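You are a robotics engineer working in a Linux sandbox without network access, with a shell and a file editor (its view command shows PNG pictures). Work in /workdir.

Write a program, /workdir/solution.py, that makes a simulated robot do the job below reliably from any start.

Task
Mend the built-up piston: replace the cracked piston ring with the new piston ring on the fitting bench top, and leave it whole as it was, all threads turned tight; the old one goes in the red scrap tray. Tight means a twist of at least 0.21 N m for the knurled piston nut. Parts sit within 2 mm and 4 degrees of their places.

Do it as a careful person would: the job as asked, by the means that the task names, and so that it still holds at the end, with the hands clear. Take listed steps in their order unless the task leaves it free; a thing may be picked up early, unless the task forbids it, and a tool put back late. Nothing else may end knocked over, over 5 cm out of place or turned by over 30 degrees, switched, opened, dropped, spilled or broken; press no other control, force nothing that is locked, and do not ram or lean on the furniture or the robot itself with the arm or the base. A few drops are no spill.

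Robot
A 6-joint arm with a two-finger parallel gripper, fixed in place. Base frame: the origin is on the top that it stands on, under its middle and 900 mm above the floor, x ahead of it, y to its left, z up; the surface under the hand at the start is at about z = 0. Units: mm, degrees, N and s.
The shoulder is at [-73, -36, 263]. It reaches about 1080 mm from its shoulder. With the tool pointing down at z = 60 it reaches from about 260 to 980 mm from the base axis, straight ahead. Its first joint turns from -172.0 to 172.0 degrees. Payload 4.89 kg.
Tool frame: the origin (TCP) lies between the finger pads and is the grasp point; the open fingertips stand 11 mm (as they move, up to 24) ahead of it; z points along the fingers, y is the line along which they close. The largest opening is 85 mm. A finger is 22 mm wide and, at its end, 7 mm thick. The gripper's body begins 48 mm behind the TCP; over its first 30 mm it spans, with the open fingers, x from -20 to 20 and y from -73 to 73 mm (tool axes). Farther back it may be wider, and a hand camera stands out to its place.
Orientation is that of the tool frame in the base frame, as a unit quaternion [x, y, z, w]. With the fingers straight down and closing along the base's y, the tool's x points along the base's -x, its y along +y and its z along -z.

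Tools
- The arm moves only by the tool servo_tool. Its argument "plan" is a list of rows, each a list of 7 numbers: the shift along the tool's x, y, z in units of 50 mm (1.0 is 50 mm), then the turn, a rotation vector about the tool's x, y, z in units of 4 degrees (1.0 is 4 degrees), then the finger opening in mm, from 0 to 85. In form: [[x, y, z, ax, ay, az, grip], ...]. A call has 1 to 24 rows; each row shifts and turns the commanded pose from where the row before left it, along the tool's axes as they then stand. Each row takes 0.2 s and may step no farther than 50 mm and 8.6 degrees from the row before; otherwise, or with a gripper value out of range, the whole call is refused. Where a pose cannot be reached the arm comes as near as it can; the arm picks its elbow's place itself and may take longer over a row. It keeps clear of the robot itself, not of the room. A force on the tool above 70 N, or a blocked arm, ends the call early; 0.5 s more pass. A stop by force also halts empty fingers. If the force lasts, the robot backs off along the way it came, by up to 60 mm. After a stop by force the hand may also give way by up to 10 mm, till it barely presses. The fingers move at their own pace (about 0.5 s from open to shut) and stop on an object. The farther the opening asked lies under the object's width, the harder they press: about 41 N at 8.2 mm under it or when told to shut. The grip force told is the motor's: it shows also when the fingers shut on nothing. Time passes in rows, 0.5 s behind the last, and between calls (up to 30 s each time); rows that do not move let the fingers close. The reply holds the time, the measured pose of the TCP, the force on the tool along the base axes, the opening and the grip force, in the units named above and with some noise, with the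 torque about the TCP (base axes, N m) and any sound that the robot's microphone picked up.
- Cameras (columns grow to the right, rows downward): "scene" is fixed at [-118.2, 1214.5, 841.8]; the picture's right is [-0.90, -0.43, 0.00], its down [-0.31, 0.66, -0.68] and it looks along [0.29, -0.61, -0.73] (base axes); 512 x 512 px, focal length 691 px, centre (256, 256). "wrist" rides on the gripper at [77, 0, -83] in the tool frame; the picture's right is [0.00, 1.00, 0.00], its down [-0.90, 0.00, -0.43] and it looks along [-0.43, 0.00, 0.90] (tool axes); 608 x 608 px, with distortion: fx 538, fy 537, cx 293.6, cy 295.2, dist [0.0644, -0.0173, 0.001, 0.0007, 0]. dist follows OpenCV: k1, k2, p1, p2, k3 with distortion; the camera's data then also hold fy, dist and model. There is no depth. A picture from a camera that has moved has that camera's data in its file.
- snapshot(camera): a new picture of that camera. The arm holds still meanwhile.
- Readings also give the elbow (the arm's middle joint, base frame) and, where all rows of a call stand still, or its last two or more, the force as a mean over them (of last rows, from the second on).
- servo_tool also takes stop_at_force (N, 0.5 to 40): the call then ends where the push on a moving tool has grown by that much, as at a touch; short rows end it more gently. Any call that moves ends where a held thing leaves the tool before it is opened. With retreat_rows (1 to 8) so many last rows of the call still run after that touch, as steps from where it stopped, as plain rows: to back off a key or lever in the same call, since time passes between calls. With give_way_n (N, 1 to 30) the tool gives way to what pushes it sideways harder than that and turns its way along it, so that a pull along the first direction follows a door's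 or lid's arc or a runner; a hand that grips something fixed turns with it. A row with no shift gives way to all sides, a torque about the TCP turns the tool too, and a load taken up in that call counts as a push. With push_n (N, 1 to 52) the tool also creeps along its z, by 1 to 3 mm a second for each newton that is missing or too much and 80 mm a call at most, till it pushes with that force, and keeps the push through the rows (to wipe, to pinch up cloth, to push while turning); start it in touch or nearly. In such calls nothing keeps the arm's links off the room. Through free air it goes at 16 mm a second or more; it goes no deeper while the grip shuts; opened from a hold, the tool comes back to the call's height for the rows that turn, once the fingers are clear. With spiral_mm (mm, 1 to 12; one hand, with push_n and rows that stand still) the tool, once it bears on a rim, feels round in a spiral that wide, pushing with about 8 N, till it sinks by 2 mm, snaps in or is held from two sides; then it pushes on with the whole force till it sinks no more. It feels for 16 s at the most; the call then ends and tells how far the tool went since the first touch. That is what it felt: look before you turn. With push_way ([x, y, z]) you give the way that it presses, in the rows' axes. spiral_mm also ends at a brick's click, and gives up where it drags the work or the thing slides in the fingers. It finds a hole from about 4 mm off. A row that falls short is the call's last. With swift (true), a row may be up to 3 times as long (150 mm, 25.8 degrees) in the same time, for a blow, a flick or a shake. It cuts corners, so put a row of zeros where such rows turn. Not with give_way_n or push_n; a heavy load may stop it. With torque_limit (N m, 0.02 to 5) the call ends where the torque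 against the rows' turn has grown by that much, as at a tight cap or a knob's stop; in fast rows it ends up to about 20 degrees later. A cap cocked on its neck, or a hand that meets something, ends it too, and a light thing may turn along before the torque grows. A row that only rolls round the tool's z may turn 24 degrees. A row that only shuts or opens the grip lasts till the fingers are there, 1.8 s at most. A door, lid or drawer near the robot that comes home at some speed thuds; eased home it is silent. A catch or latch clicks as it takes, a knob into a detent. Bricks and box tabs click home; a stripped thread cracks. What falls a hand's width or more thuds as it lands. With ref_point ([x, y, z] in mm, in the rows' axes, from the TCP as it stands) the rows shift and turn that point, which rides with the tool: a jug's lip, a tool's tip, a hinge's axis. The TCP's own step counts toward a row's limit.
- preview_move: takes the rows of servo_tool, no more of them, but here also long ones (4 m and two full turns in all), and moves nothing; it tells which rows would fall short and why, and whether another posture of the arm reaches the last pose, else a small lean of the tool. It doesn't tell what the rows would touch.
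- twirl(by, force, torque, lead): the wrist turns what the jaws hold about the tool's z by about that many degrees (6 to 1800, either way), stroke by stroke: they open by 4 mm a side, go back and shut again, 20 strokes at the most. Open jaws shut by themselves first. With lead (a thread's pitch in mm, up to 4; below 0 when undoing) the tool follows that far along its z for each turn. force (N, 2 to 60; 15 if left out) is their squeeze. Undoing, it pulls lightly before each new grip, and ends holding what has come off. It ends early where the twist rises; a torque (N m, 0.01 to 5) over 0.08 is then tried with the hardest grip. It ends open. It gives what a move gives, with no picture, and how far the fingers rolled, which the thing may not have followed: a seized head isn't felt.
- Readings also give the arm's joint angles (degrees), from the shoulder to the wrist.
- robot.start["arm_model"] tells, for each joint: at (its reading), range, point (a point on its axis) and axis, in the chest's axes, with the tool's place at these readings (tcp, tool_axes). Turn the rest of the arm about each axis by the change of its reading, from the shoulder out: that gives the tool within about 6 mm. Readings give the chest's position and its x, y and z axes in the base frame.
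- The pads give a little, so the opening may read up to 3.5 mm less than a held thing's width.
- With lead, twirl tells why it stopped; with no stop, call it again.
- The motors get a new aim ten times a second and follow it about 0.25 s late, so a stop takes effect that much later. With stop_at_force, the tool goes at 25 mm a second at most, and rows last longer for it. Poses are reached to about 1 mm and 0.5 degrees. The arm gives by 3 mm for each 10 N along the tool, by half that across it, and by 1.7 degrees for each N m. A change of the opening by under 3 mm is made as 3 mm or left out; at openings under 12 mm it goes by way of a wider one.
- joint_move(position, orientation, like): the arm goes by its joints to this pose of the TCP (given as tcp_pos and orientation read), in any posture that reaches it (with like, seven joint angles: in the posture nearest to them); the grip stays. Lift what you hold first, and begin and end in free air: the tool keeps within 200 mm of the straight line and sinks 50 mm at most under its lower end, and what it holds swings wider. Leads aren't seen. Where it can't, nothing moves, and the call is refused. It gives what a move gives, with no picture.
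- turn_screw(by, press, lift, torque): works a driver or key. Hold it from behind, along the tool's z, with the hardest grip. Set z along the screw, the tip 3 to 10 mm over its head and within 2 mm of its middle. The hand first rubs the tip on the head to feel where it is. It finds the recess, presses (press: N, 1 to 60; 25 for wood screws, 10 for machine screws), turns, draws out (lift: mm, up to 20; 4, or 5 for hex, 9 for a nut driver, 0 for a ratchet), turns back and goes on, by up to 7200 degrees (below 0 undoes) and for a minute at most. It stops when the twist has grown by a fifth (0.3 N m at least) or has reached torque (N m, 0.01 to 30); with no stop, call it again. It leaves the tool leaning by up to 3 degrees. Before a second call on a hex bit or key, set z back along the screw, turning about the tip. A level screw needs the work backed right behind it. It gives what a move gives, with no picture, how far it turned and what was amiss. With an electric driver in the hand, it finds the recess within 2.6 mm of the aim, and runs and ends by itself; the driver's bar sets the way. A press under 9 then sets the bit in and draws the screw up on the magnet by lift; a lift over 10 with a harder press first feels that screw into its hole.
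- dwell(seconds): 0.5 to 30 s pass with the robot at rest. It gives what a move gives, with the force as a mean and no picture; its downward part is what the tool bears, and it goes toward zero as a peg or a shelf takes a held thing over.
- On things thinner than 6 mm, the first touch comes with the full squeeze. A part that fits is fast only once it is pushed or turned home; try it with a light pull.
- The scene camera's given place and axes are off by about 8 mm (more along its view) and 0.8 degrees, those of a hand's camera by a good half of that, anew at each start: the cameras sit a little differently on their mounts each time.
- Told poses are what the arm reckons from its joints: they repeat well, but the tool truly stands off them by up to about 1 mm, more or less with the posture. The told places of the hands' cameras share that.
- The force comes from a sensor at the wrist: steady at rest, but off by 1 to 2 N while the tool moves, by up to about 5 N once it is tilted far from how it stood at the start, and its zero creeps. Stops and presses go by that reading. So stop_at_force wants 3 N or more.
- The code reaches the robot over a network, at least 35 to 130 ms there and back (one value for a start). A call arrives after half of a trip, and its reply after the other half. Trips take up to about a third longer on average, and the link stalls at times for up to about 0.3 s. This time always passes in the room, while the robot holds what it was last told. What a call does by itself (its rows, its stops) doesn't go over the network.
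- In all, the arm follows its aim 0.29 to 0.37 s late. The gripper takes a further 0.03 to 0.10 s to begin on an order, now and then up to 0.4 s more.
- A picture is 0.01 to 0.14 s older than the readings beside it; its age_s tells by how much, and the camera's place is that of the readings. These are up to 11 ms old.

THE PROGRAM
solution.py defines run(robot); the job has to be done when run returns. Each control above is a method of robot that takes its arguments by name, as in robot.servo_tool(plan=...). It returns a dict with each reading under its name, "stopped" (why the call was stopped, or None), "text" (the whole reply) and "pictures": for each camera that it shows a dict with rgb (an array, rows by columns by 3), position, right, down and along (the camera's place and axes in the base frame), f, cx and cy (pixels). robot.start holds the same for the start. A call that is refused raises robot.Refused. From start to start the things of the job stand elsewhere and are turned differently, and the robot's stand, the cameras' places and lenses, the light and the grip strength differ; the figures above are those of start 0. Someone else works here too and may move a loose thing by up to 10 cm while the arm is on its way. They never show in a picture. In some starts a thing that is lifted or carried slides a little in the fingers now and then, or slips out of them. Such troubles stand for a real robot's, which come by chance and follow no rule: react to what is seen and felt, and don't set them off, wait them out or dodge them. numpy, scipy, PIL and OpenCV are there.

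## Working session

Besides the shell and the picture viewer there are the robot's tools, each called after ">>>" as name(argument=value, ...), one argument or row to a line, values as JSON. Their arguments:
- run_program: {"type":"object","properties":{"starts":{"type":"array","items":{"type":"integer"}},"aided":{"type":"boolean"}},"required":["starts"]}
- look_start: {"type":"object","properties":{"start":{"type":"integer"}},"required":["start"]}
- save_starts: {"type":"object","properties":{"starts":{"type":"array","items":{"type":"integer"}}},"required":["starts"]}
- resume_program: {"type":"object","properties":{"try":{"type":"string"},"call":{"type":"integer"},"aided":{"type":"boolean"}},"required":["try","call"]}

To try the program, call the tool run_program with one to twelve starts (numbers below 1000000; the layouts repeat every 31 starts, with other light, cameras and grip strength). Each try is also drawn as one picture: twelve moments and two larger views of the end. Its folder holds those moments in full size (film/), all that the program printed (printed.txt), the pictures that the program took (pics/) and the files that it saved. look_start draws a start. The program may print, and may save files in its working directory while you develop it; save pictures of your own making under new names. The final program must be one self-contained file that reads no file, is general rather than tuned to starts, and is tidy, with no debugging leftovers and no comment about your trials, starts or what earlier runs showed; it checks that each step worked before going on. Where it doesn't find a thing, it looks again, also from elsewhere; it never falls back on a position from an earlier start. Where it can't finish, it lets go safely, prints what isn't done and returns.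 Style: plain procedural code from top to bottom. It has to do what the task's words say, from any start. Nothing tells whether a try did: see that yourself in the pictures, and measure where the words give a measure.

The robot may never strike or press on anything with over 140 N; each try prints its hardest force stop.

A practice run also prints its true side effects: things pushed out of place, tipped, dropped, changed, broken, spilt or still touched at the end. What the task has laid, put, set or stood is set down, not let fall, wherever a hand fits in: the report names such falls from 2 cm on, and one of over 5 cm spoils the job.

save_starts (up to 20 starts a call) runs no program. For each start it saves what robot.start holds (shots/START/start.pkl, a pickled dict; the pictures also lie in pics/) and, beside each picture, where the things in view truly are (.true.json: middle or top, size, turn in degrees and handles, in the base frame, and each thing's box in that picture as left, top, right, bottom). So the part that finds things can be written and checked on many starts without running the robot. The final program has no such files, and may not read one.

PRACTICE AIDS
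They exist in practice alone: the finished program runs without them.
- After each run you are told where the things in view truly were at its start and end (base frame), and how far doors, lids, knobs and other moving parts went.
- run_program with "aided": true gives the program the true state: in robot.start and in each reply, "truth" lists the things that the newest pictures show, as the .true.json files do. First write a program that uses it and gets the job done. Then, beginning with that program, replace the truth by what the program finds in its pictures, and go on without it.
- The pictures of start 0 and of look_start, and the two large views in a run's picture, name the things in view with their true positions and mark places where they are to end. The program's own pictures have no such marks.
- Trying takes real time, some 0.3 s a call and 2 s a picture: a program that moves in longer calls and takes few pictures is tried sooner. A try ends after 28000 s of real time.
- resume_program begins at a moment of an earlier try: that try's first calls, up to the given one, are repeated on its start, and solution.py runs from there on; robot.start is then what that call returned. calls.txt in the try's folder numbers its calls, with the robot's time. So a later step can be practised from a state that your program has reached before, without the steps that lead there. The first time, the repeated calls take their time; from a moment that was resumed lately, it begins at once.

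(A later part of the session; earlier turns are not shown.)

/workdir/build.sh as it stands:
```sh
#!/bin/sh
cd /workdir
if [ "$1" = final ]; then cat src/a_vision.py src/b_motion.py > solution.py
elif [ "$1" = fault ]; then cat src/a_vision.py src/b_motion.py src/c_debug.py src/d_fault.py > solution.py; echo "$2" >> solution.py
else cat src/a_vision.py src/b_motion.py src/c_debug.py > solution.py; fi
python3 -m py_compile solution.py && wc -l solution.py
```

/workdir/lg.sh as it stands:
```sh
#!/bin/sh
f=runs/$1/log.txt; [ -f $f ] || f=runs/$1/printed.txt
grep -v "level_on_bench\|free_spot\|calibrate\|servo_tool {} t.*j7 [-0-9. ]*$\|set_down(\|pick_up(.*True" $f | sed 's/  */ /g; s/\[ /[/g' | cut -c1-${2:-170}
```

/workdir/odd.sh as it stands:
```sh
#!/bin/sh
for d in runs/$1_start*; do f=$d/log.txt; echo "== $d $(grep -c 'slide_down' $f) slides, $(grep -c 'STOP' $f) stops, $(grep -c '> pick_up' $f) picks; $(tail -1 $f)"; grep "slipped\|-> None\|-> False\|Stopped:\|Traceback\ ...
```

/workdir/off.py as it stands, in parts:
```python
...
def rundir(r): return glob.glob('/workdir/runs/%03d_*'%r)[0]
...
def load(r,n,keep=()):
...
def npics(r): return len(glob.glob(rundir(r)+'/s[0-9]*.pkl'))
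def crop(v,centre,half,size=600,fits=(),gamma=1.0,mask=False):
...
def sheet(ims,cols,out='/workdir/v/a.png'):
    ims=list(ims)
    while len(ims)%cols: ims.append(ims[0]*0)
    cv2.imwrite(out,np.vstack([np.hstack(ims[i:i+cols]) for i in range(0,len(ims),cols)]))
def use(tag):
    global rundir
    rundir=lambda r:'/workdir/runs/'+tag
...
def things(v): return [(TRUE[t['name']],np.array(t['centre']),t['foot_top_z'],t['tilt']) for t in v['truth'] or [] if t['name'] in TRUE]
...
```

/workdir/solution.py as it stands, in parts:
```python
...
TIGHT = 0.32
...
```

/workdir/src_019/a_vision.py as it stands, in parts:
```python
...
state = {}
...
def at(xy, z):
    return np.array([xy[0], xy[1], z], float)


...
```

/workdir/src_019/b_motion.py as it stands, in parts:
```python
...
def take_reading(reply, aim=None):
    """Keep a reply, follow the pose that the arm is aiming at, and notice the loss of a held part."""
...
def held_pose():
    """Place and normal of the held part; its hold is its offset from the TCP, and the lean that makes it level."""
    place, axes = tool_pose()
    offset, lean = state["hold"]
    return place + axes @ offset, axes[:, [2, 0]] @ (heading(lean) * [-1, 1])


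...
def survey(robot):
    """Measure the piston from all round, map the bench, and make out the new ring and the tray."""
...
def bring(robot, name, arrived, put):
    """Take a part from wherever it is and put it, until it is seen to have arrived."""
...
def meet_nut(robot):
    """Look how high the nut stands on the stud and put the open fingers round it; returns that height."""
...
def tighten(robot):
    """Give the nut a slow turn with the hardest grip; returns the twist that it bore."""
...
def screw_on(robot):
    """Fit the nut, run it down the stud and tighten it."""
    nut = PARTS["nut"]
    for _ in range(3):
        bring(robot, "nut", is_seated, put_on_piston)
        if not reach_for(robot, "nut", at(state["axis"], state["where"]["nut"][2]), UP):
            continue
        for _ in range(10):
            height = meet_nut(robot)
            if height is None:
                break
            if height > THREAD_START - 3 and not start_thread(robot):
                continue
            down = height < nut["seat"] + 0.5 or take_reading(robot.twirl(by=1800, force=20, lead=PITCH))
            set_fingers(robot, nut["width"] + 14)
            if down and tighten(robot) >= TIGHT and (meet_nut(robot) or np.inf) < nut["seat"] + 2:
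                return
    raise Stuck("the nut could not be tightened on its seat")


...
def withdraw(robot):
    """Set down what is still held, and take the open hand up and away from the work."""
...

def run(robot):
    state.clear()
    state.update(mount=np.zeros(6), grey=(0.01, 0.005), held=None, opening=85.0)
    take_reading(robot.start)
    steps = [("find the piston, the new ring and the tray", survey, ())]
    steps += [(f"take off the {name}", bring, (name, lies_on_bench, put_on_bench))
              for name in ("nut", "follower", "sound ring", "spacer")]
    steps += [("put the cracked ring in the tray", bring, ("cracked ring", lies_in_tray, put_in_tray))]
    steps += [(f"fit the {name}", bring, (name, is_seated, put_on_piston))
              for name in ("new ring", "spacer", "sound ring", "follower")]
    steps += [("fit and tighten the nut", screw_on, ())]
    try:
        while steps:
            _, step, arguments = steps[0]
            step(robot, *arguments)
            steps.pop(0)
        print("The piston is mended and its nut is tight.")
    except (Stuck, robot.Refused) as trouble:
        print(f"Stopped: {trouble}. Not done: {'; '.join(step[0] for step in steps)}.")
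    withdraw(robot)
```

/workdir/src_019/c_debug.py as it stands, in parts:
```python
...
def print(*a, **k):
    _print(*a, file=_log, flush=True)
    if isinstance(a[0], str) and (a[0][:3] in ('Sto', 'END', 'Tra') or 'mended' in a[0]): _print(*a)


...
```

>>> run_program(
  starts=[95,99,101,103,104,106,107,109,110,112],
  aided=true,
)

```text
start 95: the program ran to its end; ended at 882 s after 313 calls; force stops 0; side effects: none; picture: runs/019_start95/film.png
truly, at the start (base frame, mm): piston ring middle [572.0, -45.0, 4.0], turned -114.0 degrees; bronze spacer ring middle [670.0, -144.0, 82.0], turned 0.0 degrees; piston ring middle [670.0, -144.0, 90.0], turned 0.0 degrees; piston follower middle [670.0, -144.0, 99.0], turned 0.0 degrees; knurled piston nut middle [670.0, -144.0, 110.0], turned 0.0 degrees; cracked piston ring middle [670.0, -144.0, 74.0], turned 0.0 degrees; scrap tray top [865.0, -214.0, 4.0], turned -37.0 degrees; vice screw bar middle [30.0, -414.0, 46.0], turned to 0.0 degrees (shut 0.0, open 200.0)
truly, at the end (base frame, mm): piston ring middle [670.0, -144.0, 73.0], turned -121.0 degrees; bronze spacer ring middle [670.0, -144.0, 82.0], turned 1.0 degrees; piston ring middle [670.0, -144.0, 90.0], turned -3.0 degrees; piston follower middle [670.0, -144.0, 99.0], turned -4.0 degrees; knurled piston nut middle [670.0, -144.0, 110.0], turned -26.0 degrees; cracked piston ring middle [866.0, -215.0, 8.0], turned 42.0 degrees; scrap tray top [865.0, -214.0, 4.0], turned -37.0 degrees; red scrap tray middle [865.0, -214.0, 13.0], turned -37.0 degrees; ink pad middle [640.0, 136.0, 8.0], turned 0.0 degrees; rubber stamp middle [770.0, 136.0, 39.0], turned 0.0 degrees; second fitting bench drawer middle [773.0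, -132.0, -122.0], slid to 0.0 (shut 0.0, open 445.0); job card middle [470.0, 136.0, 0.0], turned 6.0 degrees
truly, parts that move: vice screw bar turns from 0 (shut) to 200 (open) degrees: 0 at the start, 0 to 0 on the way, 0 at the end; second fitting bench drawer slides from 0 (shut) to 445 (open) mm: 0 at the start, 0 to 0 on the way, 0 at the end; left fitting bench drawer slides from 0 (shut) to 445 (open) mm: 0 at the start, 0 to 0 on the way, 0 at the end
The piston is mended and its nut is tight.
END t 882.1 calls 313 pics 57 cpu 160.321470448

start 99: the program ran to its end; ended at 860 s after 286 calls; force stops 0; side effects: none; picture: runs/019_start99/film.png
truly, at the start (base frame, mm): piston ring middle [429.0, 266.0, 4.0], turned 160.0 degrees; bronze spacer ring middle [574.0, 303.0, 82.0], turned 45.0 degrees; piston ring middle [574.0, 303.0, 91.0], turned 45.0 degrees; piston follower middle [574.0, 303.0, 99.0], turned 45.0 degrees; knurled piston nut middle [574.0, 303.0, 110.0], turned 45.0 degrees; cracked piston ring middle [574.0, 303.0, 74.0], turned 45.0 degrees
truly, at the end (base frame, mm): piston ring middle [573.0, 303.0, 74.0], turned 158.0 degrees; bronze spacer ring middle [575.0, 303.0, 82.0], turned 44.0 degrees; piston ring middle [573.0, 302.0, 90.0], turned 42.0 degrees; piston follower middle [574.0, 303.0, 99.0], turned 41.0 degrees; knurled piston nut middle [574.0, 303.0, 110.0], turned 28.0 degrees; cracked piston ring middle [737.0, 496.0, 8.0], turned 47.0 degrees; red scrap tray middle [736.0, 496.0, 13.0], turned 68.0 degrees; ink pad middle [355.0, 479.0, 8.0], turned 45.0 degrees; rubber stamp middle [447.0, 571.0, 39.0], turned 45.0 degrees; second fitting bench drawer middle [639.0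, 384.0, -122.0], slid to 0.0 (shut 0.0, open 445.0); job card middle [235.0, 359.0, 0.0], turned 51.0 degrees
truly, parts that move: second fitting bench drawer slides from 0 (shut) to 445 (open) mm: 0 at the start, 0 to 0 on the way, 0 at the end; left fitting bench drawer slides from 0 (shut) to 445 (open) mm: 0 at the start, 0 to 0 on the way, 0 at the end; third fitting bench drawer slides from 0 (shut) to 445 (open) mm: 0 at the start, 0 to 0 on the way, 0 at the end
The piston is mended and its nut is tight.
END t 859.7 calls 286 pics 53 cpu 142.842474409

start 101: the program ran to its end; ended at 840 s after 294 calls; force stops 0; side effects: none; picture: runs/019_start101/film.png
truly, at the start (base frame, mm): piston ring middle [133.0, 557.0, 4.0], turned 162.0 degrees; bronze spacer ring middle [94.0, 670.0, 82.0], turned 90.0 degrees; piston ring middle [94.0, 670.0, 90.0], turned 90.0 degrees; piston follower middle [94.0, 670.0, 99.0], turned 90.0 degrees; knurled piston nut middle [94.0, 670.0, 110.0], turned 90.0 degrees; cracked piston ring middle [94.0, 670.0, 74.0], turned 90.0 degrees; scrap tray top [31.0, 849.0, 4.0], turned 62.0 degrees; ear defenders middle [-346.0, 490.0, 418.0], turned -90.0 degrees; pipe wrench middle [-353.0, 770.0, 341.0], turned 19.0 degrees; ink pad middle [-186.0, 640.0, 8.0], turned 90.0 degrees; rubber stamp middle [-186.0, 770.0, 39.0], turned 90.0 degrees; job card middle [-186.0, 470.0, 0.0], turned 96.0 degrees; red scrap tray middle [31.0, 849.0, 13.0], turned 62.0 degrees
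truly, at the end (base frame, mm): piston ring middle [94.0, 671.0, 73.0], turned 152.0 degrees; bronze spacer ring middle [94.0, 669.0, 82.0], turned 84.0 degrees; piston ring middle [94.0, 670.0, 90.0], turned 85.0 degrees; piston follower middle [94.0, 670.0, 99.0], turned 85.0 degrees; knurled piston nut middle [94.0, 670.0, 110.0], turned 59.0 degrees; cracked piston ring middle [30.0, 847.0, 8.0], turned 129.0 degrees; scrap tray top [31.0, 849.0, 4.0], turned 62.0 degrees; red scrap tray middle [31.0, 849.0, 13.0], turned 62.0 degrees; ink pad middle [-186.0, 640.0, 8.0], turned 90.0 degrees; rubber stamp middle [-186.0, 770.0, 39.0], turned 90.0 degrees; job card middle [-186.0, 470.0, 0.0], turned 96.0 degrees
The piston is mended and its nut is tight.
END t 839.7 calls 294 pics 58 cpu 159.024820823

start 103: the program ran to its end; ended at 1010 s after 355 calls; force stops 0; side effects: none; picture: runs/019_start103/film.png
truly, at the start (base frame, mm): piston ring middle [196.0, 676.0, 4.0], turned 1.0 degrees; bronze spacer ring middle [94.0, 720.0, 82.0], turned 90.0 degrees; piston ring middle [94.0, 720.0, 90.0], turned 90.0 degrees; piston follower middle [94.0, 720.0, 99.0], turned 90.0 degrees; knurled piston nut middle [94.0, 720.0, 110.0], turned 90.0 degrees; cracked piston ring middle [94.0, 720.0, 74.0], turned 90.0 degrees; scrap tray top [-2.0, 890.0, 4.0], turned 97.0 degrees; ear defenders middle [-346.0, 540.0, 418.0], turned -90.0 degrees; ink pad middle [-186.0, 690.0, 8.0], turned 90.0 degrees; pipe wrench middle [-353.0, 820.0, 341.0], turned 19.0 degrees; job card middle [-186.0, 520.0, 0.0], turned 96.0 degrees; rubber stamp middle [-186.0, 820.0, 39.0], turned 90.0 degrees; red scrap tray middle [-2.0, 890.0, 13.0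], turned 97.0 degrees
truly, at the end (base frame, mm): piston ring middle [94.0, 720.0, 73.0], turned -63.0 degrees; bronze spacer ring middle [94.0, 720.0, 82.0], turned 95.0 degrees; piston ring middle [94.0, 720.0, 90.0], turned 85.0 degrees; piston follower middle [94.0, 720.0, 99.0], turned 84.0 degrees; knurled piston nut middle [94.0, 720.0, 110.0], turned 150.0 degrees; cracked piston ring middle [-3.0, 892.0, 8.0], turned -149.0 degrees; scrap tray top [-2.0, 890.0, 4.0], turned 97.0 degrees; red scrap tray middle [-2.0, 890.0, 13.0], turned 97.0 degrees; ink pad middle [-186.0, 690.0, 8.0], turned 90.0 degrees; rubber stamp middle [-188.0, 819.0, 39.0], turned 91.0 degrees; second fitting bench drawer middle [82.0, 823.0, -122.0], slid to 0.0 (shut 0.0, open 445.0); job card middle [-186.0, 520.0, 0.0], turned 96.0 degrees
truly, parts that move: second fitting bench drawer slides from 0 (shut) to 445 (open) mm: 0 at the start, 0 to 0 on the way, 0 at the end; left fitting bench drawer slides from 0 (shut) to 445 (open) mm: 0 at the start, 0 to 0 on the way, 0 at the end
The piston is mended and its nut is tight.
END t 1009.9 calls 355 pics 70 cpu 207.016379

start 104: the program ran to its end; ended at 877 s after 297 calls; force stops 0; side effects: none; picture: runs/019_start104/film.png
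truly, at the start (base frame, mm): piston ring middle [526.0, 81.0, 4.0], turned -117.0 degrees; bronze spacer ring middle [574.0, 303.0, 82.0], turned 45.0 degrees; piston ring middle [574.0, 303.0, 91.0], turned 45.0 degrees; piston follower middle [574.0, 303.0, 99.0], turned 45.0 degrees; knurled piston nut middle [574.0, 303.0, 110.0], turned 45.0 degrees; cracked piston ring middle [574.0, 303.0, 74.0], turned 45.0 degrees; scrap tray top [759.0, 454.0, 4.0], turned 52.0 degrees
truly, at the end (base frame, mm): piston ring middle [575.0, 302.0, 74.0], turned -94.0 degrees; bronze spacer ring middle [574.0, 302.0, 82.0], turned 43.0 degrees; piston ring middle [574.0, 302.0, 90.0], turned 41.0 degrees; piston follower middle [574.0, 303.0, 99.0], turned 40.0 degrees; knurled piston nut middle [574.0, 303.0, 110.0], turned 18.0 degrees; cracked piston ring middle [759.0, 455.0, 8.0], turned 20.0 degrees; scrap tray top [759.0, 454.0, 4.0], turned 52.0 degrees; red scrap tray middle [759.0, 454.0, 13.0], turned 52.0 degrees; ink pad middle [355.0, 479.0, 8.0], turned 45.0 degrees; rubber stamp middle [447.0, 571.0, 39.0], turned 45.0 degrees; second fitting bench drawer middle [639.0, 384.0, -122.0], slid to 0.0 (shut 0.0, open 445.0); job card middle [235.0, 359.0, 0.0], turned 51.0 degrees
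truly, parts that move: second fitting bench drawer slides from 0 (shut) to 445 (open) mm: 0 at the start, 0 to 0 on the way, 0 at the end; left fitting bench drawer slides from 0 (shut) to 445 (open) mm: 0 at the start, 0 to 0 on the way, 0 at the end
The piston is mended and its nut is tight.
END t 877.1 calls 297 pics 53 cpu 140.686916855

start 106: the program ran to its end; ended at 836 s after 284 calls; force stops 0; side effects: none; picture: runs/019_start106/film.png
truly, at the start (base frame, mm): piston ring middle [1.0, 448.0, 3.0], turned -131.0 degrees; bronze spacer ring middle [144.0, 570.0, 82.0], turned 90.0 degrees; piston ring middle [144.0, 570.0, 90.0], turned 90.0 degrees; piston follower middle [144.0, 570.0, 99.0], turned 90.0 degrees; knurled piston nut middle [144.0, 570.0, 110.0], turned 90.0 degrees; cracked piston ring middle [144.0, 570.0, 73.0], turned 90.0 degrees; scrap tray top [101.0, 709.0, 4.0], turned 84.0 degrees
truly, at the end (base frame, mm): piston ring middle [144.0, 570.0, 73.0], turned -145.0 degrees; bronze spacer ring middle [143.0, 570.0, 82.0], turned 83.0 degrees; piston ring middle [144.0, 570.0, 90.0], turned 86.0 degrees; piston follower middle [144.0, 570.0, 99.0], turned 86.0 degrees; knurled piston nut middle [144.0, 570.0, 110.0], turned 77.0 degrees; cracked piston ring middle [100.0, 709.0, 7.0], turned 50.0 degrees; scrap tray top [101.0, 709.0, 4.0], turned 84.0 degrees; red scrap tray middle [101.0, 709.0, 13.0], turned 84.0 degrees; ink pad middle [-136.0, 540.0, 8.0], turned 90.0 degrees; rubber stamp middle [-136.0, 670.0, 39.0], turned 90.0 degrees; job card middle [-136.0, 370.0, 0.0], turned 96.0 degrees
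The piston is mended and its nut is tight.
END t 836.5 calls 284 pics 53 cpu 146.754573616

start 107: the program ran to its end; ended at 845 s after 281 calls; force stops 0; side effects: none; picture: runs/019_start107/film.png
truly, at the start (base frame, mm): piston ring middle [485.0, 202.0, 4.0], turned -116.0 degrees; bronze spacer ring middle [611.0, 407.0, 82.0], turned 45.0 degrees; piston ring middle [611.0, 407.0, 90.0], turned 45.0 degrees; piston follower middle [611.0, 407.0, 99.0], turned 45.0 degrees; knurled piston nut middle [611.0, 407.0, 110.0], turned 45.0 degrees; cracked piston ring middle [611.0, 407.0, 74.0], turned 45.0 degrees; vice screw bar middle [349.0, -236.0, 46.0], turned to 0.0 degrees (shut 0.0, open 200.0); vice jaw middle [297.0, -184.0, 70.0], slid to 0.0 (shut 0.0, open 80.0)
truly, at the end (base frame, mm): piston ring middle [611.0, 407.0, 73.0], turned -101.0 degrees; bronze spacer ring middle [611.0, 408.0, 82.0], turned 41.0 degrees; piston ring middle [611.0, 407.0, 90.0], turned 41.0 degrees; piston follower middle [611.0, 408.0, 99.0], turned 41.0 degrees; knurled piston nut middle [611.0, 407.0, 110.0], turned -171.0 degrees; cracked piston ring middle [817.0, 463.0, 8.0], turned 19.0 degrees; scrap tray top [817.0, 462.0, 4.0], turned 55.0 degrees; red scrap tray middle [817.0, 462.0, 13.0], turned 55.0 degrees; ink pad middle [392.0, 584.0, 8.0], turned 45.0 degrees; rubber stamp middle [484.0, 676.0, 39.0], turned 45.0 degrees; second fitting bench drawer middle [676.0, 488.0, -122.0], slid to 0.0 (shut 0.0, open 445.0); job card middle [272.0, 464.0, 0.0], turned 51.0 degrees
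truly, parts that move: vice screw bar turns from 0 (shut) to 200 (open) degrees: 0 at the start, 0 to 0 on the way, 0 at the end; vice jaw slides from 0 (shut) to 80 (open) mm: 0 at the start, 0 to 0 on the way, 0 at the end; second fitting bench drawer slides from 0 (shut) to 445 (open) mm: 0 at the start, 0 to 0 on the way, 0 at the end; left fitting bench drawer slides from 0 (shut) to 445 (open) mm: 0 at the start, 0 to 0 on the way, 0 at the end
The piston is mended and its nut is tight.
END t 844.8 calls 281 pics 53 cpu 146.883887023

start 109: the program ran to its end; ended at 854 s after 300 calls; force stops 0; side effects: none; picture: runs/019_start109/film.png
truly, at the start (base frame, mm): piston ring middle [425.0, 345.0, 4.0], turned -78.0 degrees; bronze spacer ring middle [645.0, 373.0, 82.0], turned 45.0 degrees; piston ring middle [645.0, 373.0, 91.0], turned 45.0 degrees; piston follower middle [645.0, 373.0, 99.0], turned 45.0 degrees; knurled piston nut middle [645.0, 373.0, 110.0], turned 45.0 degrees; cracked piston ring middle [645.0, 373.0, 74.0], turned 45.0 degrees; scrap tray top [752.0, 550.0, 4.0], turned 47.0 degrees
truly, at the end (base frame, mm): piston ring middle [644.0, 374.0, 74.0], turned -71.0 degrees; bronze spacer ring middle [645.0, 373.0, 82.0], turned 42.0 degrees; piston ring middle [645.0, 374.0, 90.0], turned 41.0 degrees; piston follower middle [645.0, 374.0, 99.0], turned 40.0 degrees; knurled piston nut middle [645.0, 373.0, 110.0], turned -158.0 degrees; cracked piston ring middle [752.0, 550.0, 8.0], turned 14.0 degrees; scrap tray top [752.0, 550.0, 4.0], turned 47.0 degrees; red scrap tray middle [752.0, 550.0, 13.0], turned 47.0 degrees; ink pad middle [426.0, 550.0, 8.0], turned 45.0 degrees; rubber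 stamp middle [518.0, 642.0, 39.0], turned 45.0 degrees; second fitting bench drawer middle [710.0, 454.0, -122.0], slid to 0.0 (shut 0.0, open 445.0); job card middle [305.0, 430.0, 0.0], turned 51.0 degrees
truly, parts that move: second fitting bench drawer slides from 0 (shut) to 445 (open) mm: 0 at the start, 0 to 0 on the way, 0 at the end; left fitting bench drawer slides from 0 (shut) to 445 (open) mm: 0 at the start, 0 to 0 on the way, 0 at the end
The piston is mended and its nut is tight.
END t 853.9 calls 300 pics 56 cpu 147.411668185

start 110: the program ran to its end; ended at 827 s after 291 calls; force stops 0; side effects: none; picture: runs/019_start110/film.png
truly, at the start (base frame, mm): piston ring middle [489.0, 413.0, 4.0], turned -111.0 degrees; bronze spacer ring middle [645.0, 373.0, 82.0], turned 45.0 degrees; piston ring middle [645.0, 373.0, 91.0], turned 45.0 degrees; piston follower middle [645.0, 373.0, 99.0], turned 45.0 degrees; knurled piston nut middle [645.0, 373.0, 110.0], turned 45.0 degrees; cracked piston ring middle [645.0, 373.0, 74.0], turned 45.0 degrees; vice jaw middle [330.0, -217.0, 70.0], slid to 0.0 (shut 0.0, open 80.0); vice screw bar middle [383.0, -270.0, 46.0], turned to 0.0 degrees (shut 0.0, open 200.0)
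truly, at the end (base frame, mm): piston ring middle [645.0, 373.0, 74.0], turned -124.0 degrees; bronze spacer ring middle [645.0, 373.0, 82.0], turned 42.0 degrees; piston ring middle [645.0, 373.0, 90.0], turned 41.0 degrees; piston follower middle [645.0, 374.0, 99.0], turned 41.0 degrees; knurled piston nut middle [645.0, 373.0, 110.0], turned 28.0 degrees; cracked piston ring middle [803.0, 573.0, 8.0], turned 101.0 degrees; scrap tray top [800.0, 571.0, 4.0], turned 24.0 degrees; red scrap tray middle [800.0, 571.0, 13.0], turned 24.0 degrees; ink pad middle [426.0, 550.0, 8.0], turned 45.0 degrees; rubber stamp middle [518.0, 642.0, 39.0], turned 45.0 degrees; second fitting bench drawer middle [710.0, 454.0, -122.0], slid to 0.0 (shut 0.0, open 445.0); job card middle [305.0, 430.0, 0.0], turned 51.0 degrees
truly, parts that move: vice jaw slides from 0 (shut) to 80 (open) mm: 0 at the start, 0 to 0 on the way, 0 at the end; vice screw bar turns from 0 (shut) to 200 (open) degrees: 0 at the start, 0 to 0 on the way, 0 at the end; second fitting bench drawer slides from 0 (shut) to 445 (open) mm: 0 at the start, 0 to 0 on the way, 0 at the end; left fitting bench drawer slides from 0 (shut) to 445 (open) mm: 0 at the start, 0 to 0 on the way, 0 at the end; third fitting bench drawer slides from 0 (shut) to 445 (open) mm: 0 at the start, 0 to 0 on the way, 0 at the end
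The piston is mended and its nut is tight.
END t 826.9 calls 291 pics 53 cpu 142.102160561

start 112: the program ran to its end; ended at 814 s after 272 calls; force stops 0; side effects: none; picture: runs/019_start112/film.png
truly, at the start (base frame, mm): piston ring middle [670.0, 302.0, 4.0], turned -30.0 degrees; bronze spacer ring middle [611.0, 407.0, 82.0], turned 45.0 degrees; piston ring middle [611.0, 407.0, 90.0], turned 45.0 degrees; piston follower middle [611.0, 407.0, 99.0], turned 45.0 degrees; knurled piston nut middle [611.0, 407.0, 110.0], turned 45.0 degrees; cracked piston ring middle [611.0, 407.0, 74.0], turned 45.0 degrees; scrap tray top [668.0, 593.0, 4.0], turned 46.0 degrees; ear defenders middle [173.0, 591.0, 418.0], turned -135.0 degrees; flat screwdriver middle [-33.0, 403.0, 404.0], turned 97.0 degrees; job card middle [272.0, 464.0, 0.0], turned 51.0 degrees; steel parts dish middle [123.0, 372.0, 21.0], turned 45.0 degrees; ink pad middle [392.0, 584.0, 8.0], turned 45.0 degrees
truly, at the end (base frame, mm): piston ring middle [611.0, 408.0, 73.0], turned -5.0 degrees; bronze spacer ring middle [611.0, 408.0, 82.0], turned 44.0 degrees; piston ring middle [611.0, 407.0, 90.0], turned 43.0 degrees; piston follower middle [611.0, 407.0, 99.0], turned 43.0 degrees; knurled piston nut middle [611.0, 407.0, 110.0], turned 24.0 degrees; cracked piston ring middle [668.0, 592.0, 8.0], turned 15.0 degrees; scrap tray top [668.0, 593.0, 4.0], turned 46.0 degrees; red scrap tray middle [668.0, 593.0, 13.0], turned 46.0 degrees; ink pad middle [392.0, 584.0, 8.0], turned 45.0 degrees; rubber stamp middle [484.0, 676.0, 39.0], turned 45.0 degrees; second fitting bench drawer middle [676.0, 488.0, -122.0], slid to 0.0 (shut 0.0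, open 445.0); job card middle [272.0, 464.0, 0.0], turned 51.0 degrees
truly, parts that move: second fitting bench drawer slides from 0 (shut) to 445 (open) mm: 0 at the start, 0 to 0 on the way, 0 at the end; left fitting bench drawer slides from 0 (shut) to 445 (open) mm: 0 at the start, 0 to 0 on the way, 0 at the end
The piston is mended and its nut is tight.
END t 814.5 calls 272 pics 54 cpu 150.975089039
```

```bash
cd /workdir; ./odd.sh 019 4; ./lg.sh 019_start103 170 | sed -n '/bring(new ring/,/bring(spacer/p' | head -50
```

```text
== runs/019_start101 5 slides, 12 stops, 11 picks; END t 839.7 calls 294 pics 58 cpu 159.024820823
The spacer slipped out of the fingers; looking for it.
The spacer slipped out of the fingers; looking for it.
== runs/019_start103 5 slides, 17 stops, 13 picks; END t 1009.9 calls 355 pics 70 cpu 207.016379
The follower slipped out of the fingers; looking for it.
The cracked ring slipped out of the fingers; looking for it.
 pick_up(nut [201.8 804.61 -0. ] [0. 0. 1.]) -> False w 42.2 f 0 #54
 examine(nut [201.8 804.61 -0. ] True) -> None #57
== runs/019_start104 5 slides, 15 stops, 10 picks; END t 877.1 calls 297 pics 53 cpu 140.686916855
== runs/019_start106 5 slides, 11 stops, 10 picks; END t 836.5 calls 284 pics 53 cpu 146.754573616
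== runs/019_start107 5 slides, 11 stops, 10 picks; END t 844.8 calls 281 pics 53 cpu 146.883887023
== runs/019_start109 5 slides, 11 stops, 11 picks; END t 853.9 calls 300 pics 56 cpu 147.411668185
 pick_up(cracked ring [645.57 372.89 71.19] [0. 0. 1.]) -> False w 76.1 f 0 #27
== runs/019_start110 5 slides, 13 stops, 10 picks; END t 826.9 calls 291 pics 53 cpu 142.102160561
== runs/019_start112 5 slides, 12 stops, 10 picks; END t 814.5 calls 272 pics 54 cpu 150.975089039
 start_thread() -> False #48
== runs/019_start95 5 slides, 16 stops, 11 picks; END t 882.1 calls 313 pics 57 cpu 160.321470448
The nut slipped out of the fingers; looking for it.
== runs/019_start99 5 slides, 11 stops, 10 picks; END t 859.7 calls 286 pics 53 cpu 142.842474409
> bring(new ring) t=557 call=164
 examine(new ring [196.43 676.25 -0. ] False) -> ([196.64 676.06 -0. ], [0. 0. 1.]) #42
 > pick_up(new ring [196.64 676.06 -0. ] [0. 0. 1.]) t=560 call=166
 best_approach() -> (139.46, 0) #42
 > put_on_piston() t=575 call=173
 search_pose() -> (0.74, [94.12 721.49 134.13], [-0. -0.01 1. ]) #43
 measure_hold() -> ({}, True) hold ([-1.05 0.5 20.2 ], 0.00) #43
 . servo_tool {'stop_at_force': 5} t 585.3 [94.4, 720.1, 90.4] part [94.07 721.22 70.2 ] F [-2.3, -1.0, 1.7] Tz 0.04 w 60.4 44.6 j7 -0.1 STOP16 changed by as much as was 
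 slide_down([94.53 719.99] 76.68 94.00 70) -> 70.20 #43
 search_pose() -> (0.68, [94.72 720.66 69.95], [0. -0. 1.]) #44
 examine(new ring [93.95 720.49 70. ] False) -> ([94.72 720.66 69.95], [0. -0. 1.]) #44
> bring(spacer) t=590 call=181
```

```bash
cd /workdir && grep -v "level_on_bench\|calibrate\|search_pose\|servo_tool {} t.*j7 [-0-9. ]*$" runs/019_start103/log.txt | sed 's/  */ /g; s/\[ /[/g' | cut -c1-150 | sed -n '/bring(follower) t=[12]/,/bring(new ring/p;/screw_on/,/start_thread/p' | head -90; python3 - <<'EOF'
exec(open('/workdir/off.py').read())
use('019_start103')
for n in range(npics(0)):
    s=pickle.load(open(f'{rundir(0)}/s{n:03d}.pkl','rb'))
    t=[(np.round(x['centre'],1).tolist()) for x in s.get('truth') or [] if 'stamp' in x['name']]
    if t: print(n,t,end='; ')
EOF
```

```text
> screw_on() t=686 call=240
 > bring(nut) t=686 call=240
 examine(nut [201.52 804.56 -0. ] False) -> ([201.8 804.61 -0. ], [0. 0. 1.]) #54
 > pick_up(nut [201.8 804.61 -0. ] [0. 0. 1.]) t=689 call=242
 best_approach() -> (94.64, 0) #54
 pick_up(nut [201.8 804.61 -0. ] [0. 0. 1.]) -> False w 42.2 f 0 #54
 examine(nut [201.8 804.61 -0. ] True) -> None #57
 examine(nut [267.52 848.67 -0. ] True) -> ([267.75 848.84 -0. ], [0. 0. 1.]) #61
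 > pick_up(nut [267.75 848.84 -0. ] [0. 0. 1.]) t=738 call=263
 best_approach() -> (3.49, 0) #61
 pick_up(nut [267.75 848.84 -0. ] [0. 0. 1.]) -> True w 27.7 f 45 #61
 > put_on_piston() t=772 call=270
 measure_hold() -> ({}, True) hold ([-1.1 -0.01 26.6 ], 0.00) #62
 . servo_tool {'stop_at_force': 5} t 779.0 [93.7, 720.0, 139.4] part [94.04 721.05 112.8 ] F [-0.5, -0.7, 1.7] Tz 0.0 w 27.7 45.0 j7 0.1 STOP7 changed
 slide_down([94.39 720.64] 76.68 119.00 113.20) -> 112.80 #62
 examine(nut [93.95 720.49 113.2 ] False) -> ([94. 720.5 112.84], [-0. -0. 1.]) #63
 best_approach() -> (76.68, 0) #63
 meet_nut() -> 112.28 #64
 > start_thread() t=790 call=283
0 [[-186.0, 820.0, 39.0]]; 1 [[-186.0, 820.0, 39.0]]; 2 [[-186.0, 820.0, 39.0]]; 3 [[-186.0, 820.0, 39.0]]; 4 [[-186.0, 820.0, 39.0]]; 5 [[-186.0, 820.0, 39.0]]; 6 [[-186.0, 820.0, 39.0]]; 7 [[-186.0, 820.0, 39.0]]; 8 [[-186.0, 820.0, 39.0]]; 9 [[-186.0, 820.0, 39.0]]; 10 [[-186.0, 820.0, 39.0]]; 11 [[-186.0, 820.0, 39.0]]; 12 [[-186.0, 820.0, 39.0]]; 13 [[-186.0, 820.0, 39.0]]; 14 [[-186.0, 820.0, 39.0]]; 15 [[-186.0, 820.0, 39.0]]; 16 [[-186.0, 820.0, 39.0]]; 17 [[-186.0, 820.0, 39.0]]; 18 [[-186.0, 820.0, 39.0]]; 19 [[-186.0, 820.0, 39.0]]; 20 [[-186.0, 820.0, 39.0]]; 21 [[-186.0, 820.0, 39.0]]; 22 [[-186.0, 820.0, 39.0]]; 23 [[-186.0, 820.0, 39.0]]; 24 [[-186.0, 820.0, 39.0]]; 25 [[-186.0, 820.0, 39.0]]; 26 [[-186.0, 820.0, 39.0]]; 27 [[-186.0, 820.0, 39.0]]; 28 [[-186.0, 820.0, 39.0]]; 29 [[-186.0, 820.0, 39.0]]; 30 [[-186.0, 820.0, 39.0]]; 31 [[-186.0, 820.0, 39.0]]; 32 [[-188.0, 819.0, 39.0]]; 33 [[-188.0, 819.0, 39.0]]; 34 [[-188.0, 819.0, 39.0]]; 35 [[-188.0, 819.0, 39.0]]; 36 [[-188.0, 819.0, 39.0]]; 37 [[-188.0, 819.0, 39.0]]; 38 [[-188.0, 819.0, 39.0]]; 39 [[-188.0, 819.0, 39.0]]; 40 [[-188.0, 819.0, 39.0]]; 41 [[-188.0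, 819.0, 39.0]]; 42 [[-188.0, 819.0, 39.0]]; 43 [[-188.0, 819.0, 39.0]]; 44 [[-188.0, 819.0, 39.0]]; 45 [[-188.0, 819.0, 39.0]]; 46 [[-188.0, 819.0, 39.0]]; 47 [[-188.0, 819.0, 39.0]]; 48 [[-188.0, 819.0, 39.0]]; 49 [[-188.0, 819.0, 39.0]]; 50 [[-188.0, 819.0, 39.0]]; 51 [[-188.0, 819.0, 39.0]]; 52 [[-188.0, 819.0, 39.0]]; 53 [[-188.0, 819.0, 39.0]]; 54 [[-188.0, 819.0, 39.0]]; 55 [[-188.0, 819.0, 39.0]]; 56 [[-188.0, 819.0, 39.0]]; 57 [[-188.0, 819.0, 39.0]]; 58 [[-188.0, 819.0, 39.0]]; 62 [[-188.0, 819.0, 39.0]]; 63 [[-188.0, 819.0, 39.0]]; 64 [[-188.0, 819.0, 39.0]]; 65 [[-188.0, 819.0, 39.0]]; 66 [[-188.0, 819.0, 39.0]]; 67 [[-188.0, 819.0, 39.0]]; 68 [[-188.0, 819.0, 39.0]]; 69 [[-188.0, 819.0, 39.0]]; 
```

```bash
cd /workdir && ./lg.sh 019_start109 190 | sed -n '/bring(cracked/,/put_in_tray/p' | head -20; ./lg.sh 019_start101 170 | grep -B4 -A5 slipped | head -30
```

```text
> bring(cracked ring) t=430 call=105
 search_pose() -> (0.71, [645.57 372.89 71.19], [0. 0. 1.]) #27
 examine(cracked ring [645.72 372.8 70. ] False) -> ([645.57 372.89 71.19], [0. 0. 1.]) #27
 > pick_up(cracked ring [645.57 372.89 71.19] [0. 0. 1.]) t=434 call=107
 best_approach() -> (21.44, 0) #27
 pick_up(cracked ring [645.57 372.89 71.19] [0. 0. 1.]) -> False w 76.1 f 0 #27
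 search_pose() -> (0.65, [645.64 373.19 70.92], [0. 0. 1.]) #30
 search_pose() -> (0.59, [645.47 373.31 70.64], [0.01 0.01 1. ]) #30
 examine(cracked ring [645.57 372.89 71.19] True) -> ([645.64 373.19 70.92], [0. 0. 1.]) #30
 > pick_up(cracked ring [645.64 373.19 70.92] [0. 0. 1.]) t=452 call=119
 best_approach() -> (21.47, 0) #30
 > put_in_tray() t=470 call=124
 examine(spacer [94.93 669.25 77. ] False) -> ([95.47 669.19 77.83], [0. -0. 1.]) #24
 > pick_up(spacer [95.47 669.19 77.83] [0. -0. 1.]) t=391 call=90
 best_approach() -> (75.52, 0) #24
 . servo_tool {'stop_at_force': 18} t 400.5 [96.0, 669.0, 127.0] part [96.11 669.44 104.33] F [0.5, -0.5, -0.2] Tz -0.04 w 47.2 0.0 j7 -0.2 STOP6: the held thing left the
The spacer slipped out of the fingers; looking for it.
 search_pose() -> (0.85, [94.68 668.91 77.46], [0. -0. 1.]) #27
 search_pose() -> (0.78, [94.81 669. 77.28], [-0.01 -0.01 1. ]) #27
 examine(spacer [96.11 669.44 104.33] True) -> ([94.68 668.91 77.46], [0. -0. 1.]) #27
 > pick_up(spacer [94.68 668.91 77.46] [0. -0. 1.]) t=410 call=103
 best_approach() -> (75.58, 0) #27
 > put_on_bench() t=428 call=108
 . servo_tool {} t 430.0 [22.9, 531.3, 155.5] part [23.03 531.21 133.46] F [0.7, 0.0, -0.5] Tz -0.01 w 47.2 0.2 j7 0.3 STOP5: the held thing left the tool; the comm 
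The spacer slipped out of the fingers; looking for it.
 search_pose() -> (0.82, [32.85 559.37 -0.41], [-0. 0. 1.]) #31
 examine(spacer [32.73 559.15 -0. ] True) -> ([32.73 559.27 -0. ], [0. 0. 1.]) #31
> bring(cracked ring) t=443 call=118
 search_pose() -> (0.63, [94.76 669.33 70.15], [-0. 0. 1.]) #32
 examine(cracked ring [94.93 669.25 70. ] False) -> ([94.76 669.33 70.15], [-0. 0. 1.]) #32
```

```bash
cd /workdir && grep -v "level_on_bench\|calibrate\|search_pose" runs/019_start103/log.txt | sed 's/  */ /g; s/\[ /[/g' | cut -c1-210 | sed -n '/bring(spacer) t=[34]/,/bring(new ring/p' | head -34;  python3 - <<'EOF'
exec(open('/workdir/off.py').read())
use('019_start103')
ims=[]
for n in (28,29,30,31,32):
    v=load(0,n); 
    print(n, state['reading']['tcp_pos'], [(t[0],t[1].round()) for t in things(v) if t[0] in ('spacer','cracked ring')])
EOF
grep -n "" runs/019_start109/calls.txt | sed -n 106,115p | cut -c1-200
```

```text
> bring(spacer) t=430 call=106
 examine(spacer [93.95 720.49 77. ] False) -> ([94.45 720.41 77.12], [-0. -0. 1.]) #28
 > pick_up(spacer [94.45 720.41 77.12] [-0. -0. 1.]) t=434 call=108
 best_approach() -> (76.64, 0) #28
 pick_up(spacer [94.45 720.41 77.12] [-0. -0. 1.]) -> True w 58.4 f 45 #28
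 > put_on_bench() t=445 call=113
 free_spot(spacer) -> [129.95 852.49 0. ] #28
 measure_hold() -> ({}, True) hold ([-0.19 -0.32 22.28], 0.00) #29
 best_approach() -> (132.36, 0.00) #29
 . servo_tool {'stop_at_force': 4} t 458.9 [130.0, 852.2, 22.5] part [130.08 852.62 0.22] F [-1.6, 0.1, 2.0] Tz 0.05 w 58.4 44.6 j7 -56.1 STOP6 changed by as much as was asked; the co 
 set_down([129.95 852.49 0. ]) -> ([130.08 852.62 0.22], [0. -0. 1.]) #29
 examine(spacer [130.08 852.62 0. ] False) -> ([130.3 852.57 -0. ], [0. 0. 1.]) #30
> bring(cracked ring) t=464 call=123
 examine(cracked ring [93.95 720.49 70. ] False) -> ([94.47 720.43 71.46], [0. 0. 1.]) #31
 > pick_up(cracked ring [94.47 720.43 71.46] [0. 0. 1.]) t=468 call=125
 best_approach() -> (76.63, 0) #31
 pick_up(cracked ring [94.47 720.43 71.46] [0. 0. 1.]) -> True w 59.7 f 45 #31
 > put_in_tray() t=480 call=130
 . servo_tool {} t 482.1 [-2.4, 892.5, 184.8] part [-2.34 893.32 163.67] F [-1.4, -0.3, 0.6] Tz -0.01 w 48.5 0.1 j7 -0.2 STOP6: the held thing left the tool; the comm ['heard: thud']
The cracked ring slipped out of the fingers; looking for it.
 examine(cracked ring [-158.17 863.35 0. ] True) -> ([-158.42 862.32 9.42], [0.23 0.21 0.95]) #35
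 > pick_up(cracked ring [-158.42 862.32 9.42] [0.23 0.21 0.95]) t=501 call=140
 best_approach() -> (41.69, 4.00) #35
 pick_up(cracked ring [-158.42 862.32 9.42] [0.23 0.21 0.95]) -> True w 60.4 f 44 #35
 > put_in_tray() t=523 call=147
 find_tray([-2.05 892.49] 130) -> (0.60, [-2.05 890.49], 99.00) #36
 measure_hold() -> ({}, True) hold ([9.47 -0.18 21.11], -14.07) #37
 best_approach() -> (45.42, -14.07) #37
 . servo_tool {'stop_at_force': 4} t 535.5 [0.6, 894.7, 28.0] part [-2.09 891.75 5.21] F [-1.4, 0.0, 2.1] Tz -0.03 w 60.1 45.3 j7 41.5 STOP6 changed by as much as was asked; the co 
 set_down([-2.05 890.49 4. ]) -> ([-2.09 891.75 5.21], [-0. -0. 1.]) #37
 examine(cracked ring [-2.09 891.75 0. ] True) -> ([-2.69 892.33 4. ], [0. 0. 1.]) #40
 find_tray([-2.05 890.49] 130) -> (0.80, [-2.05 892.49], 96.00) #41
> bring(new ring) t=557 call=164
28 [93.2, 720.5, 170.1] [('spacer', array([ 94., 720.,  82.])), ('cracked ring', array([ 94., 720.,  74.]))]
29 [129.7, 852.8, 155.2] [('spacer', array([130., 853., 137.])), ('cracked ring', array([ 95., 720.,  74.]))]
30 [129.2, 852.7, 154.7] [('spacer', array([130., 852.,   5.])), ('cracked ring', array([ 95., 720.,  74.]))]
31 [93.6, 720.3, 170.1] [('spacer', array([130., 852.,   5.])), ('cracked ring', array([ 95., 720.,  74.]))]
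32 [-6.1, 843.3, 260.2] [('spacer', array([130., 852.,   5.])), ('cracked ring', array([-158.,  863.,   13.]))]
106:106 433.5 s servo_tool
107:107 433.6 s snapshot
108:108 436.4 s servo_tool
109:109 439.5 s servo_tool
110:110 440.8 s servo_tool
111:111 442.6 s servo_tool
112:112 444.3 s servo_tool
113:113 445.5 s servo_tool
114:114 446.4 s servo_tool
115:115 446.4 s snapshot
```

View /workdir/runs/019_start104/film.png

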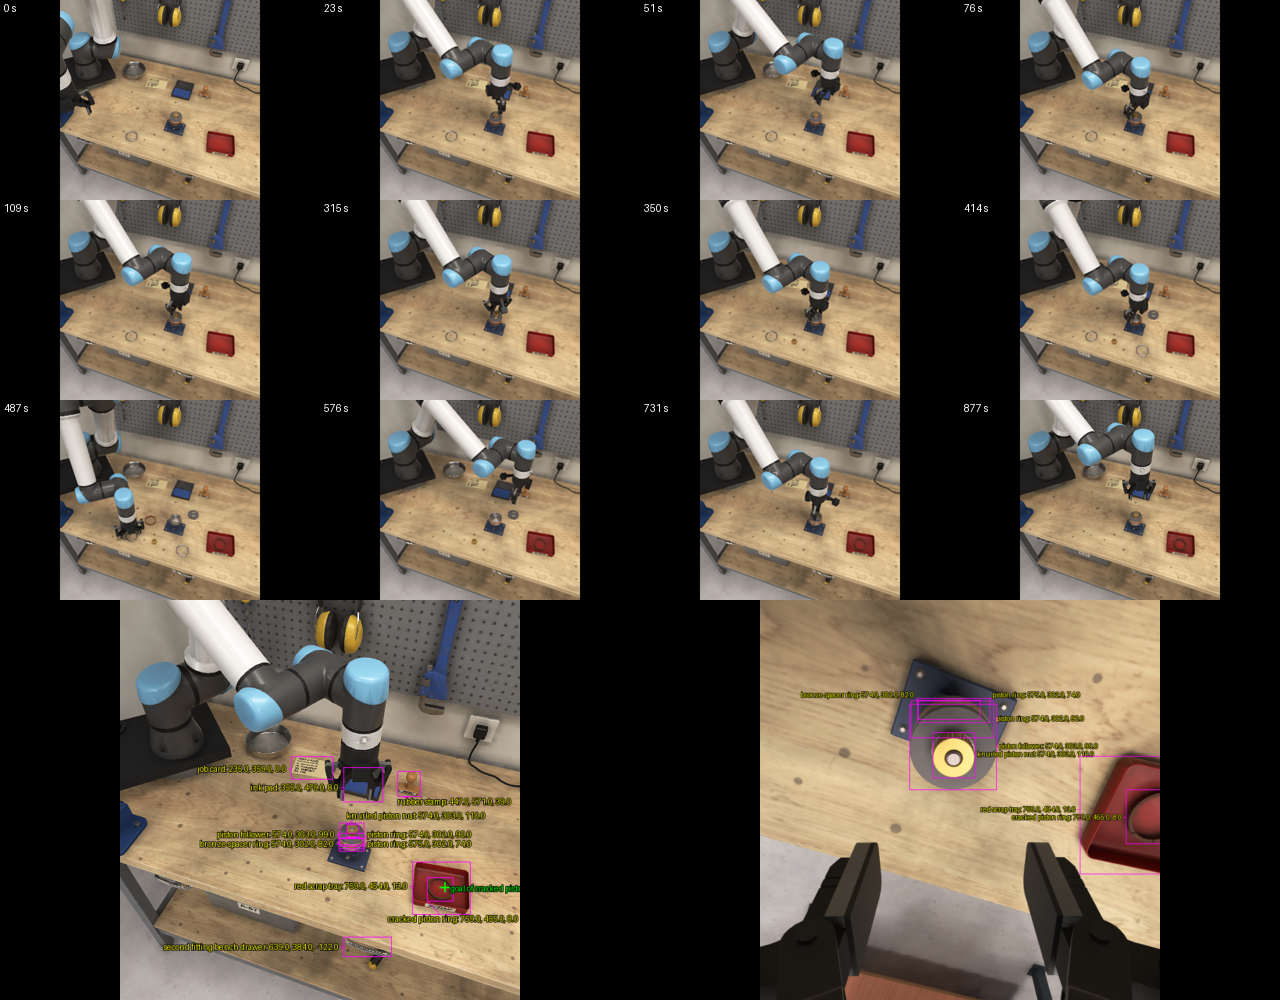

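```bash
cd /workdir && python3 - <<'EOF'
exec(open('/workdir/off.py').read())
use('019_start104')
s=pickle.load(open(f'{rundir(0)}/s012.pkl','rb'))
for t in s['truth']:
    if 'ring' in t['name'] or 'follower' in t['name']: print({k:v for k,v in t.items() if k!='box'})
ims=[]
for n in range(npics(0)):
    st=pickle.load(open(f'{rundir(0)}/s{n:03d}.pkl','rb'))
    if n in (10,27,33,34,35,npics(0)-1):
        v=load(0,n)
        c = state['where']['new ring']+[0,0,5] if n in (10,33) else at(state['axis'],80) if n!=34 else held_pose()[0] if state['held'] else at(state['axis'],80)
        ims.append(crop(v,c,130,400))
sheet(ims,3)
EOF
```

```text
{'name': 'piston ring', 'centre': [526.0, 81.0, 4.0], 'size': [61.0, 61.0, 7.0], 'yaw': -117.0, 'tilt': 0, 'foot_top_z': [0.0, 7.0]}
{'name': 'bronze spacer ring', 'centre': [574.0, 303.0, 82.0], 'size': [59.0, 59.0, 10.0], 'yaw': 45.0, 'tilt': 0, 'foot_top_z': [77.0, 87.0]}
{'name': 'piston ring', 'centre': [574.0, 303.0, 91.0], 'size': [61.0, 61.0, 7.0], 'yaw': 45.0, 'tilt': 0, 'foot_top_z': [87.0, 94.0]}
{'name': 'piston follower', 'centre': [574.0, 303.0, 99.0], 'size': [60.0, 60.0, 10.0], 'yaw': 45.0, 'tilt': 0, 'foot_top_z': [94.0, 104.0]}
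{'name': 'cracked piston ring', 'centre': [574.0, 303.0, 74.0], 'size': [61.0, 61.0, 7.0], 'yaw': 45.0, 'tilt': 0, 'foot_top_z': [70.0, 77.0]}
```

View /workdir/v/a.png

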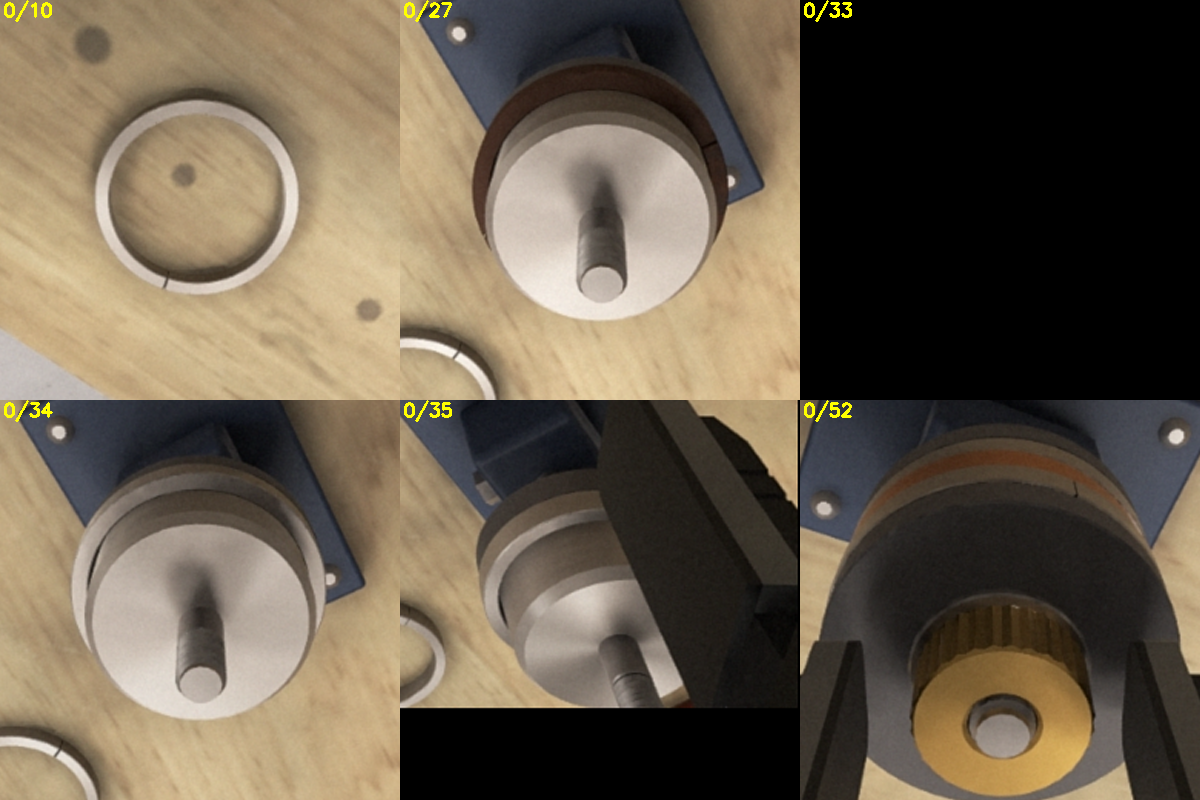

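```bash
cd /workdir && python3 - <<'EOF'
p='src/b_motion.py'; s=open(p).read()
s=s[:s.index('def run(robot):')]+'''def run(robot):
    state.clear()
    state.update(mount=np.zeros(6), grey=(0.01, 0.005), held=None, opening=85.0)
    take_reading(robot.start)
    taken_off, fitted = ("nut", "follower", "sound ring", "spacer"), ("new ring", "spacer", "sound ring", "follower")
    to_do = [*(f"take off the {name}" for name in taken_off), "scrap the cracked ring",
             *(f"fit the {name}" for name in fitted), "fit and tighten the nut"]
    try:
        survey(robot)
        for name in taken_off:
            bring(robot, name, lies_on_bench, put_on_bench)
            to_do.remove(f"take off the {name}")
        bring(robot, "cracked ring", lies_in_tray, put_in_tray)
        to_do.remove("scrap the cracked ring")
        for name in fitted:
            bring(robot, name, is_seated, put_on_piston)
            to_do.remove(f"fit the {name}")
        twist = screw_on(robot)
        print(f"The piston is mended; its nut bore a twist of {twist:.2f} N m.")
    except (Stuck, robot.Refused) as trouble:
        print(f"Stopped: {trouble}. Not done: {'; '.join(to_do)}.")
    withdraw(robot)
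'''
s=s.replace('''    """Fit the nut, run it down the stud and tighten it."""''','''    """Fit the nut, run it down the stud and tighten it; returns the twist that it bore."""''')
s=s.replace('''            if down and tighten(robot) >= TIGHT and (meet_nut(robot) or np.inf) < nut["seat"] + 2:
                return
''','''            twist = tighten(robot) if down else 0.0
            if twist >= TIGHT and (meet_nut(robot) or np.inf) < nut["seat"] + 2:
                return twist
''')
open(p,'w').write(s)
EOF
./build.sh final; awk 'length>120{print FILENAME": "FNR": "length}' solution.py; python3 -m pyflakes solution.py 2>&1 | head; python3 - <<'EOF'
import ast,re,collections
src=open('/workdir/solution.py').read(); t=ast.parse(src)
names=collections.Counter(n.id for n in ast.walk(t) if isinstance(n,ast.Name) and isinstance(n.ctx,ast.Load))
for n in t.body:
    if isinstance(n,(ast.FunctionDef,ast.ClassDef)) and not names[n.name]: print('unused',n.name)
    if isinstance(n,ast.Assign):
        for x in ast.walk(n.targets[0]):
            if isinstance(x,ast.Name) and not names[x.id]: print('unused',x.id)
for f in ast.walk(t):
    if isinstance(f,ast.FunctionDef):
        loads={n.id for n in ast.walk(f) if isinstance(n,ast.Name) and isinstance(n.ctx,ast.Load)}
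        for n in ast.walk(f):
            if isinstance(n,ast.Name) and isinstance(n.ctx,ast.Store) and n.id not in loads and n.id!='_': print(f.name,'unused local',n.id)
        for a in f.args.args:
            if a.arg not in loads: print(f.name,'unused arg',a.arg)
print([l.strip() for l in src.split('\n') if '#' in l and '----' not in l])
EOF
```

```text
1174 solution.py
solution.py: 229: 128
solution.py: 232: 126
solution.py: 304: 121
solution.py: 359: 124
solution.py: 361: 138
solution.py: 692: 128
solution.py: 784: 126
solution.py: 788: 121
solution.py: 808: 124
solution.py: 891: 122
solution.py: 1092: 122
python3.13: No module named pyflakes
lies_on_bench unused arg robot
lies_on_bench unused arg name
lies_in_tray unused arg name
lies_in_tray unused arg normal
is_seated unused arg robot
['# An edge is a circle (radius, height, wall, face) between a wall that looks outward (1) or inward (-1) and a face', '# that looks up (1) or down (-1). "face" is a circle on the part\'s top, "seat" the part\'s height on the piston, and', '# "margin" how far the fingertips stay above its underside.', '# Shapes and ranges of tilt for parts that have fallen over; edges with no face stand for the ridges of the knurl.', '# One picture tells distance poorly, so a part that has not plainly slid keeps the height at which it was taken.', '# Fingers that meet the part at a slant take it with their lower corners.', '# With a leaning hand it is a corner of the fingers that meets the bench first.']
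```

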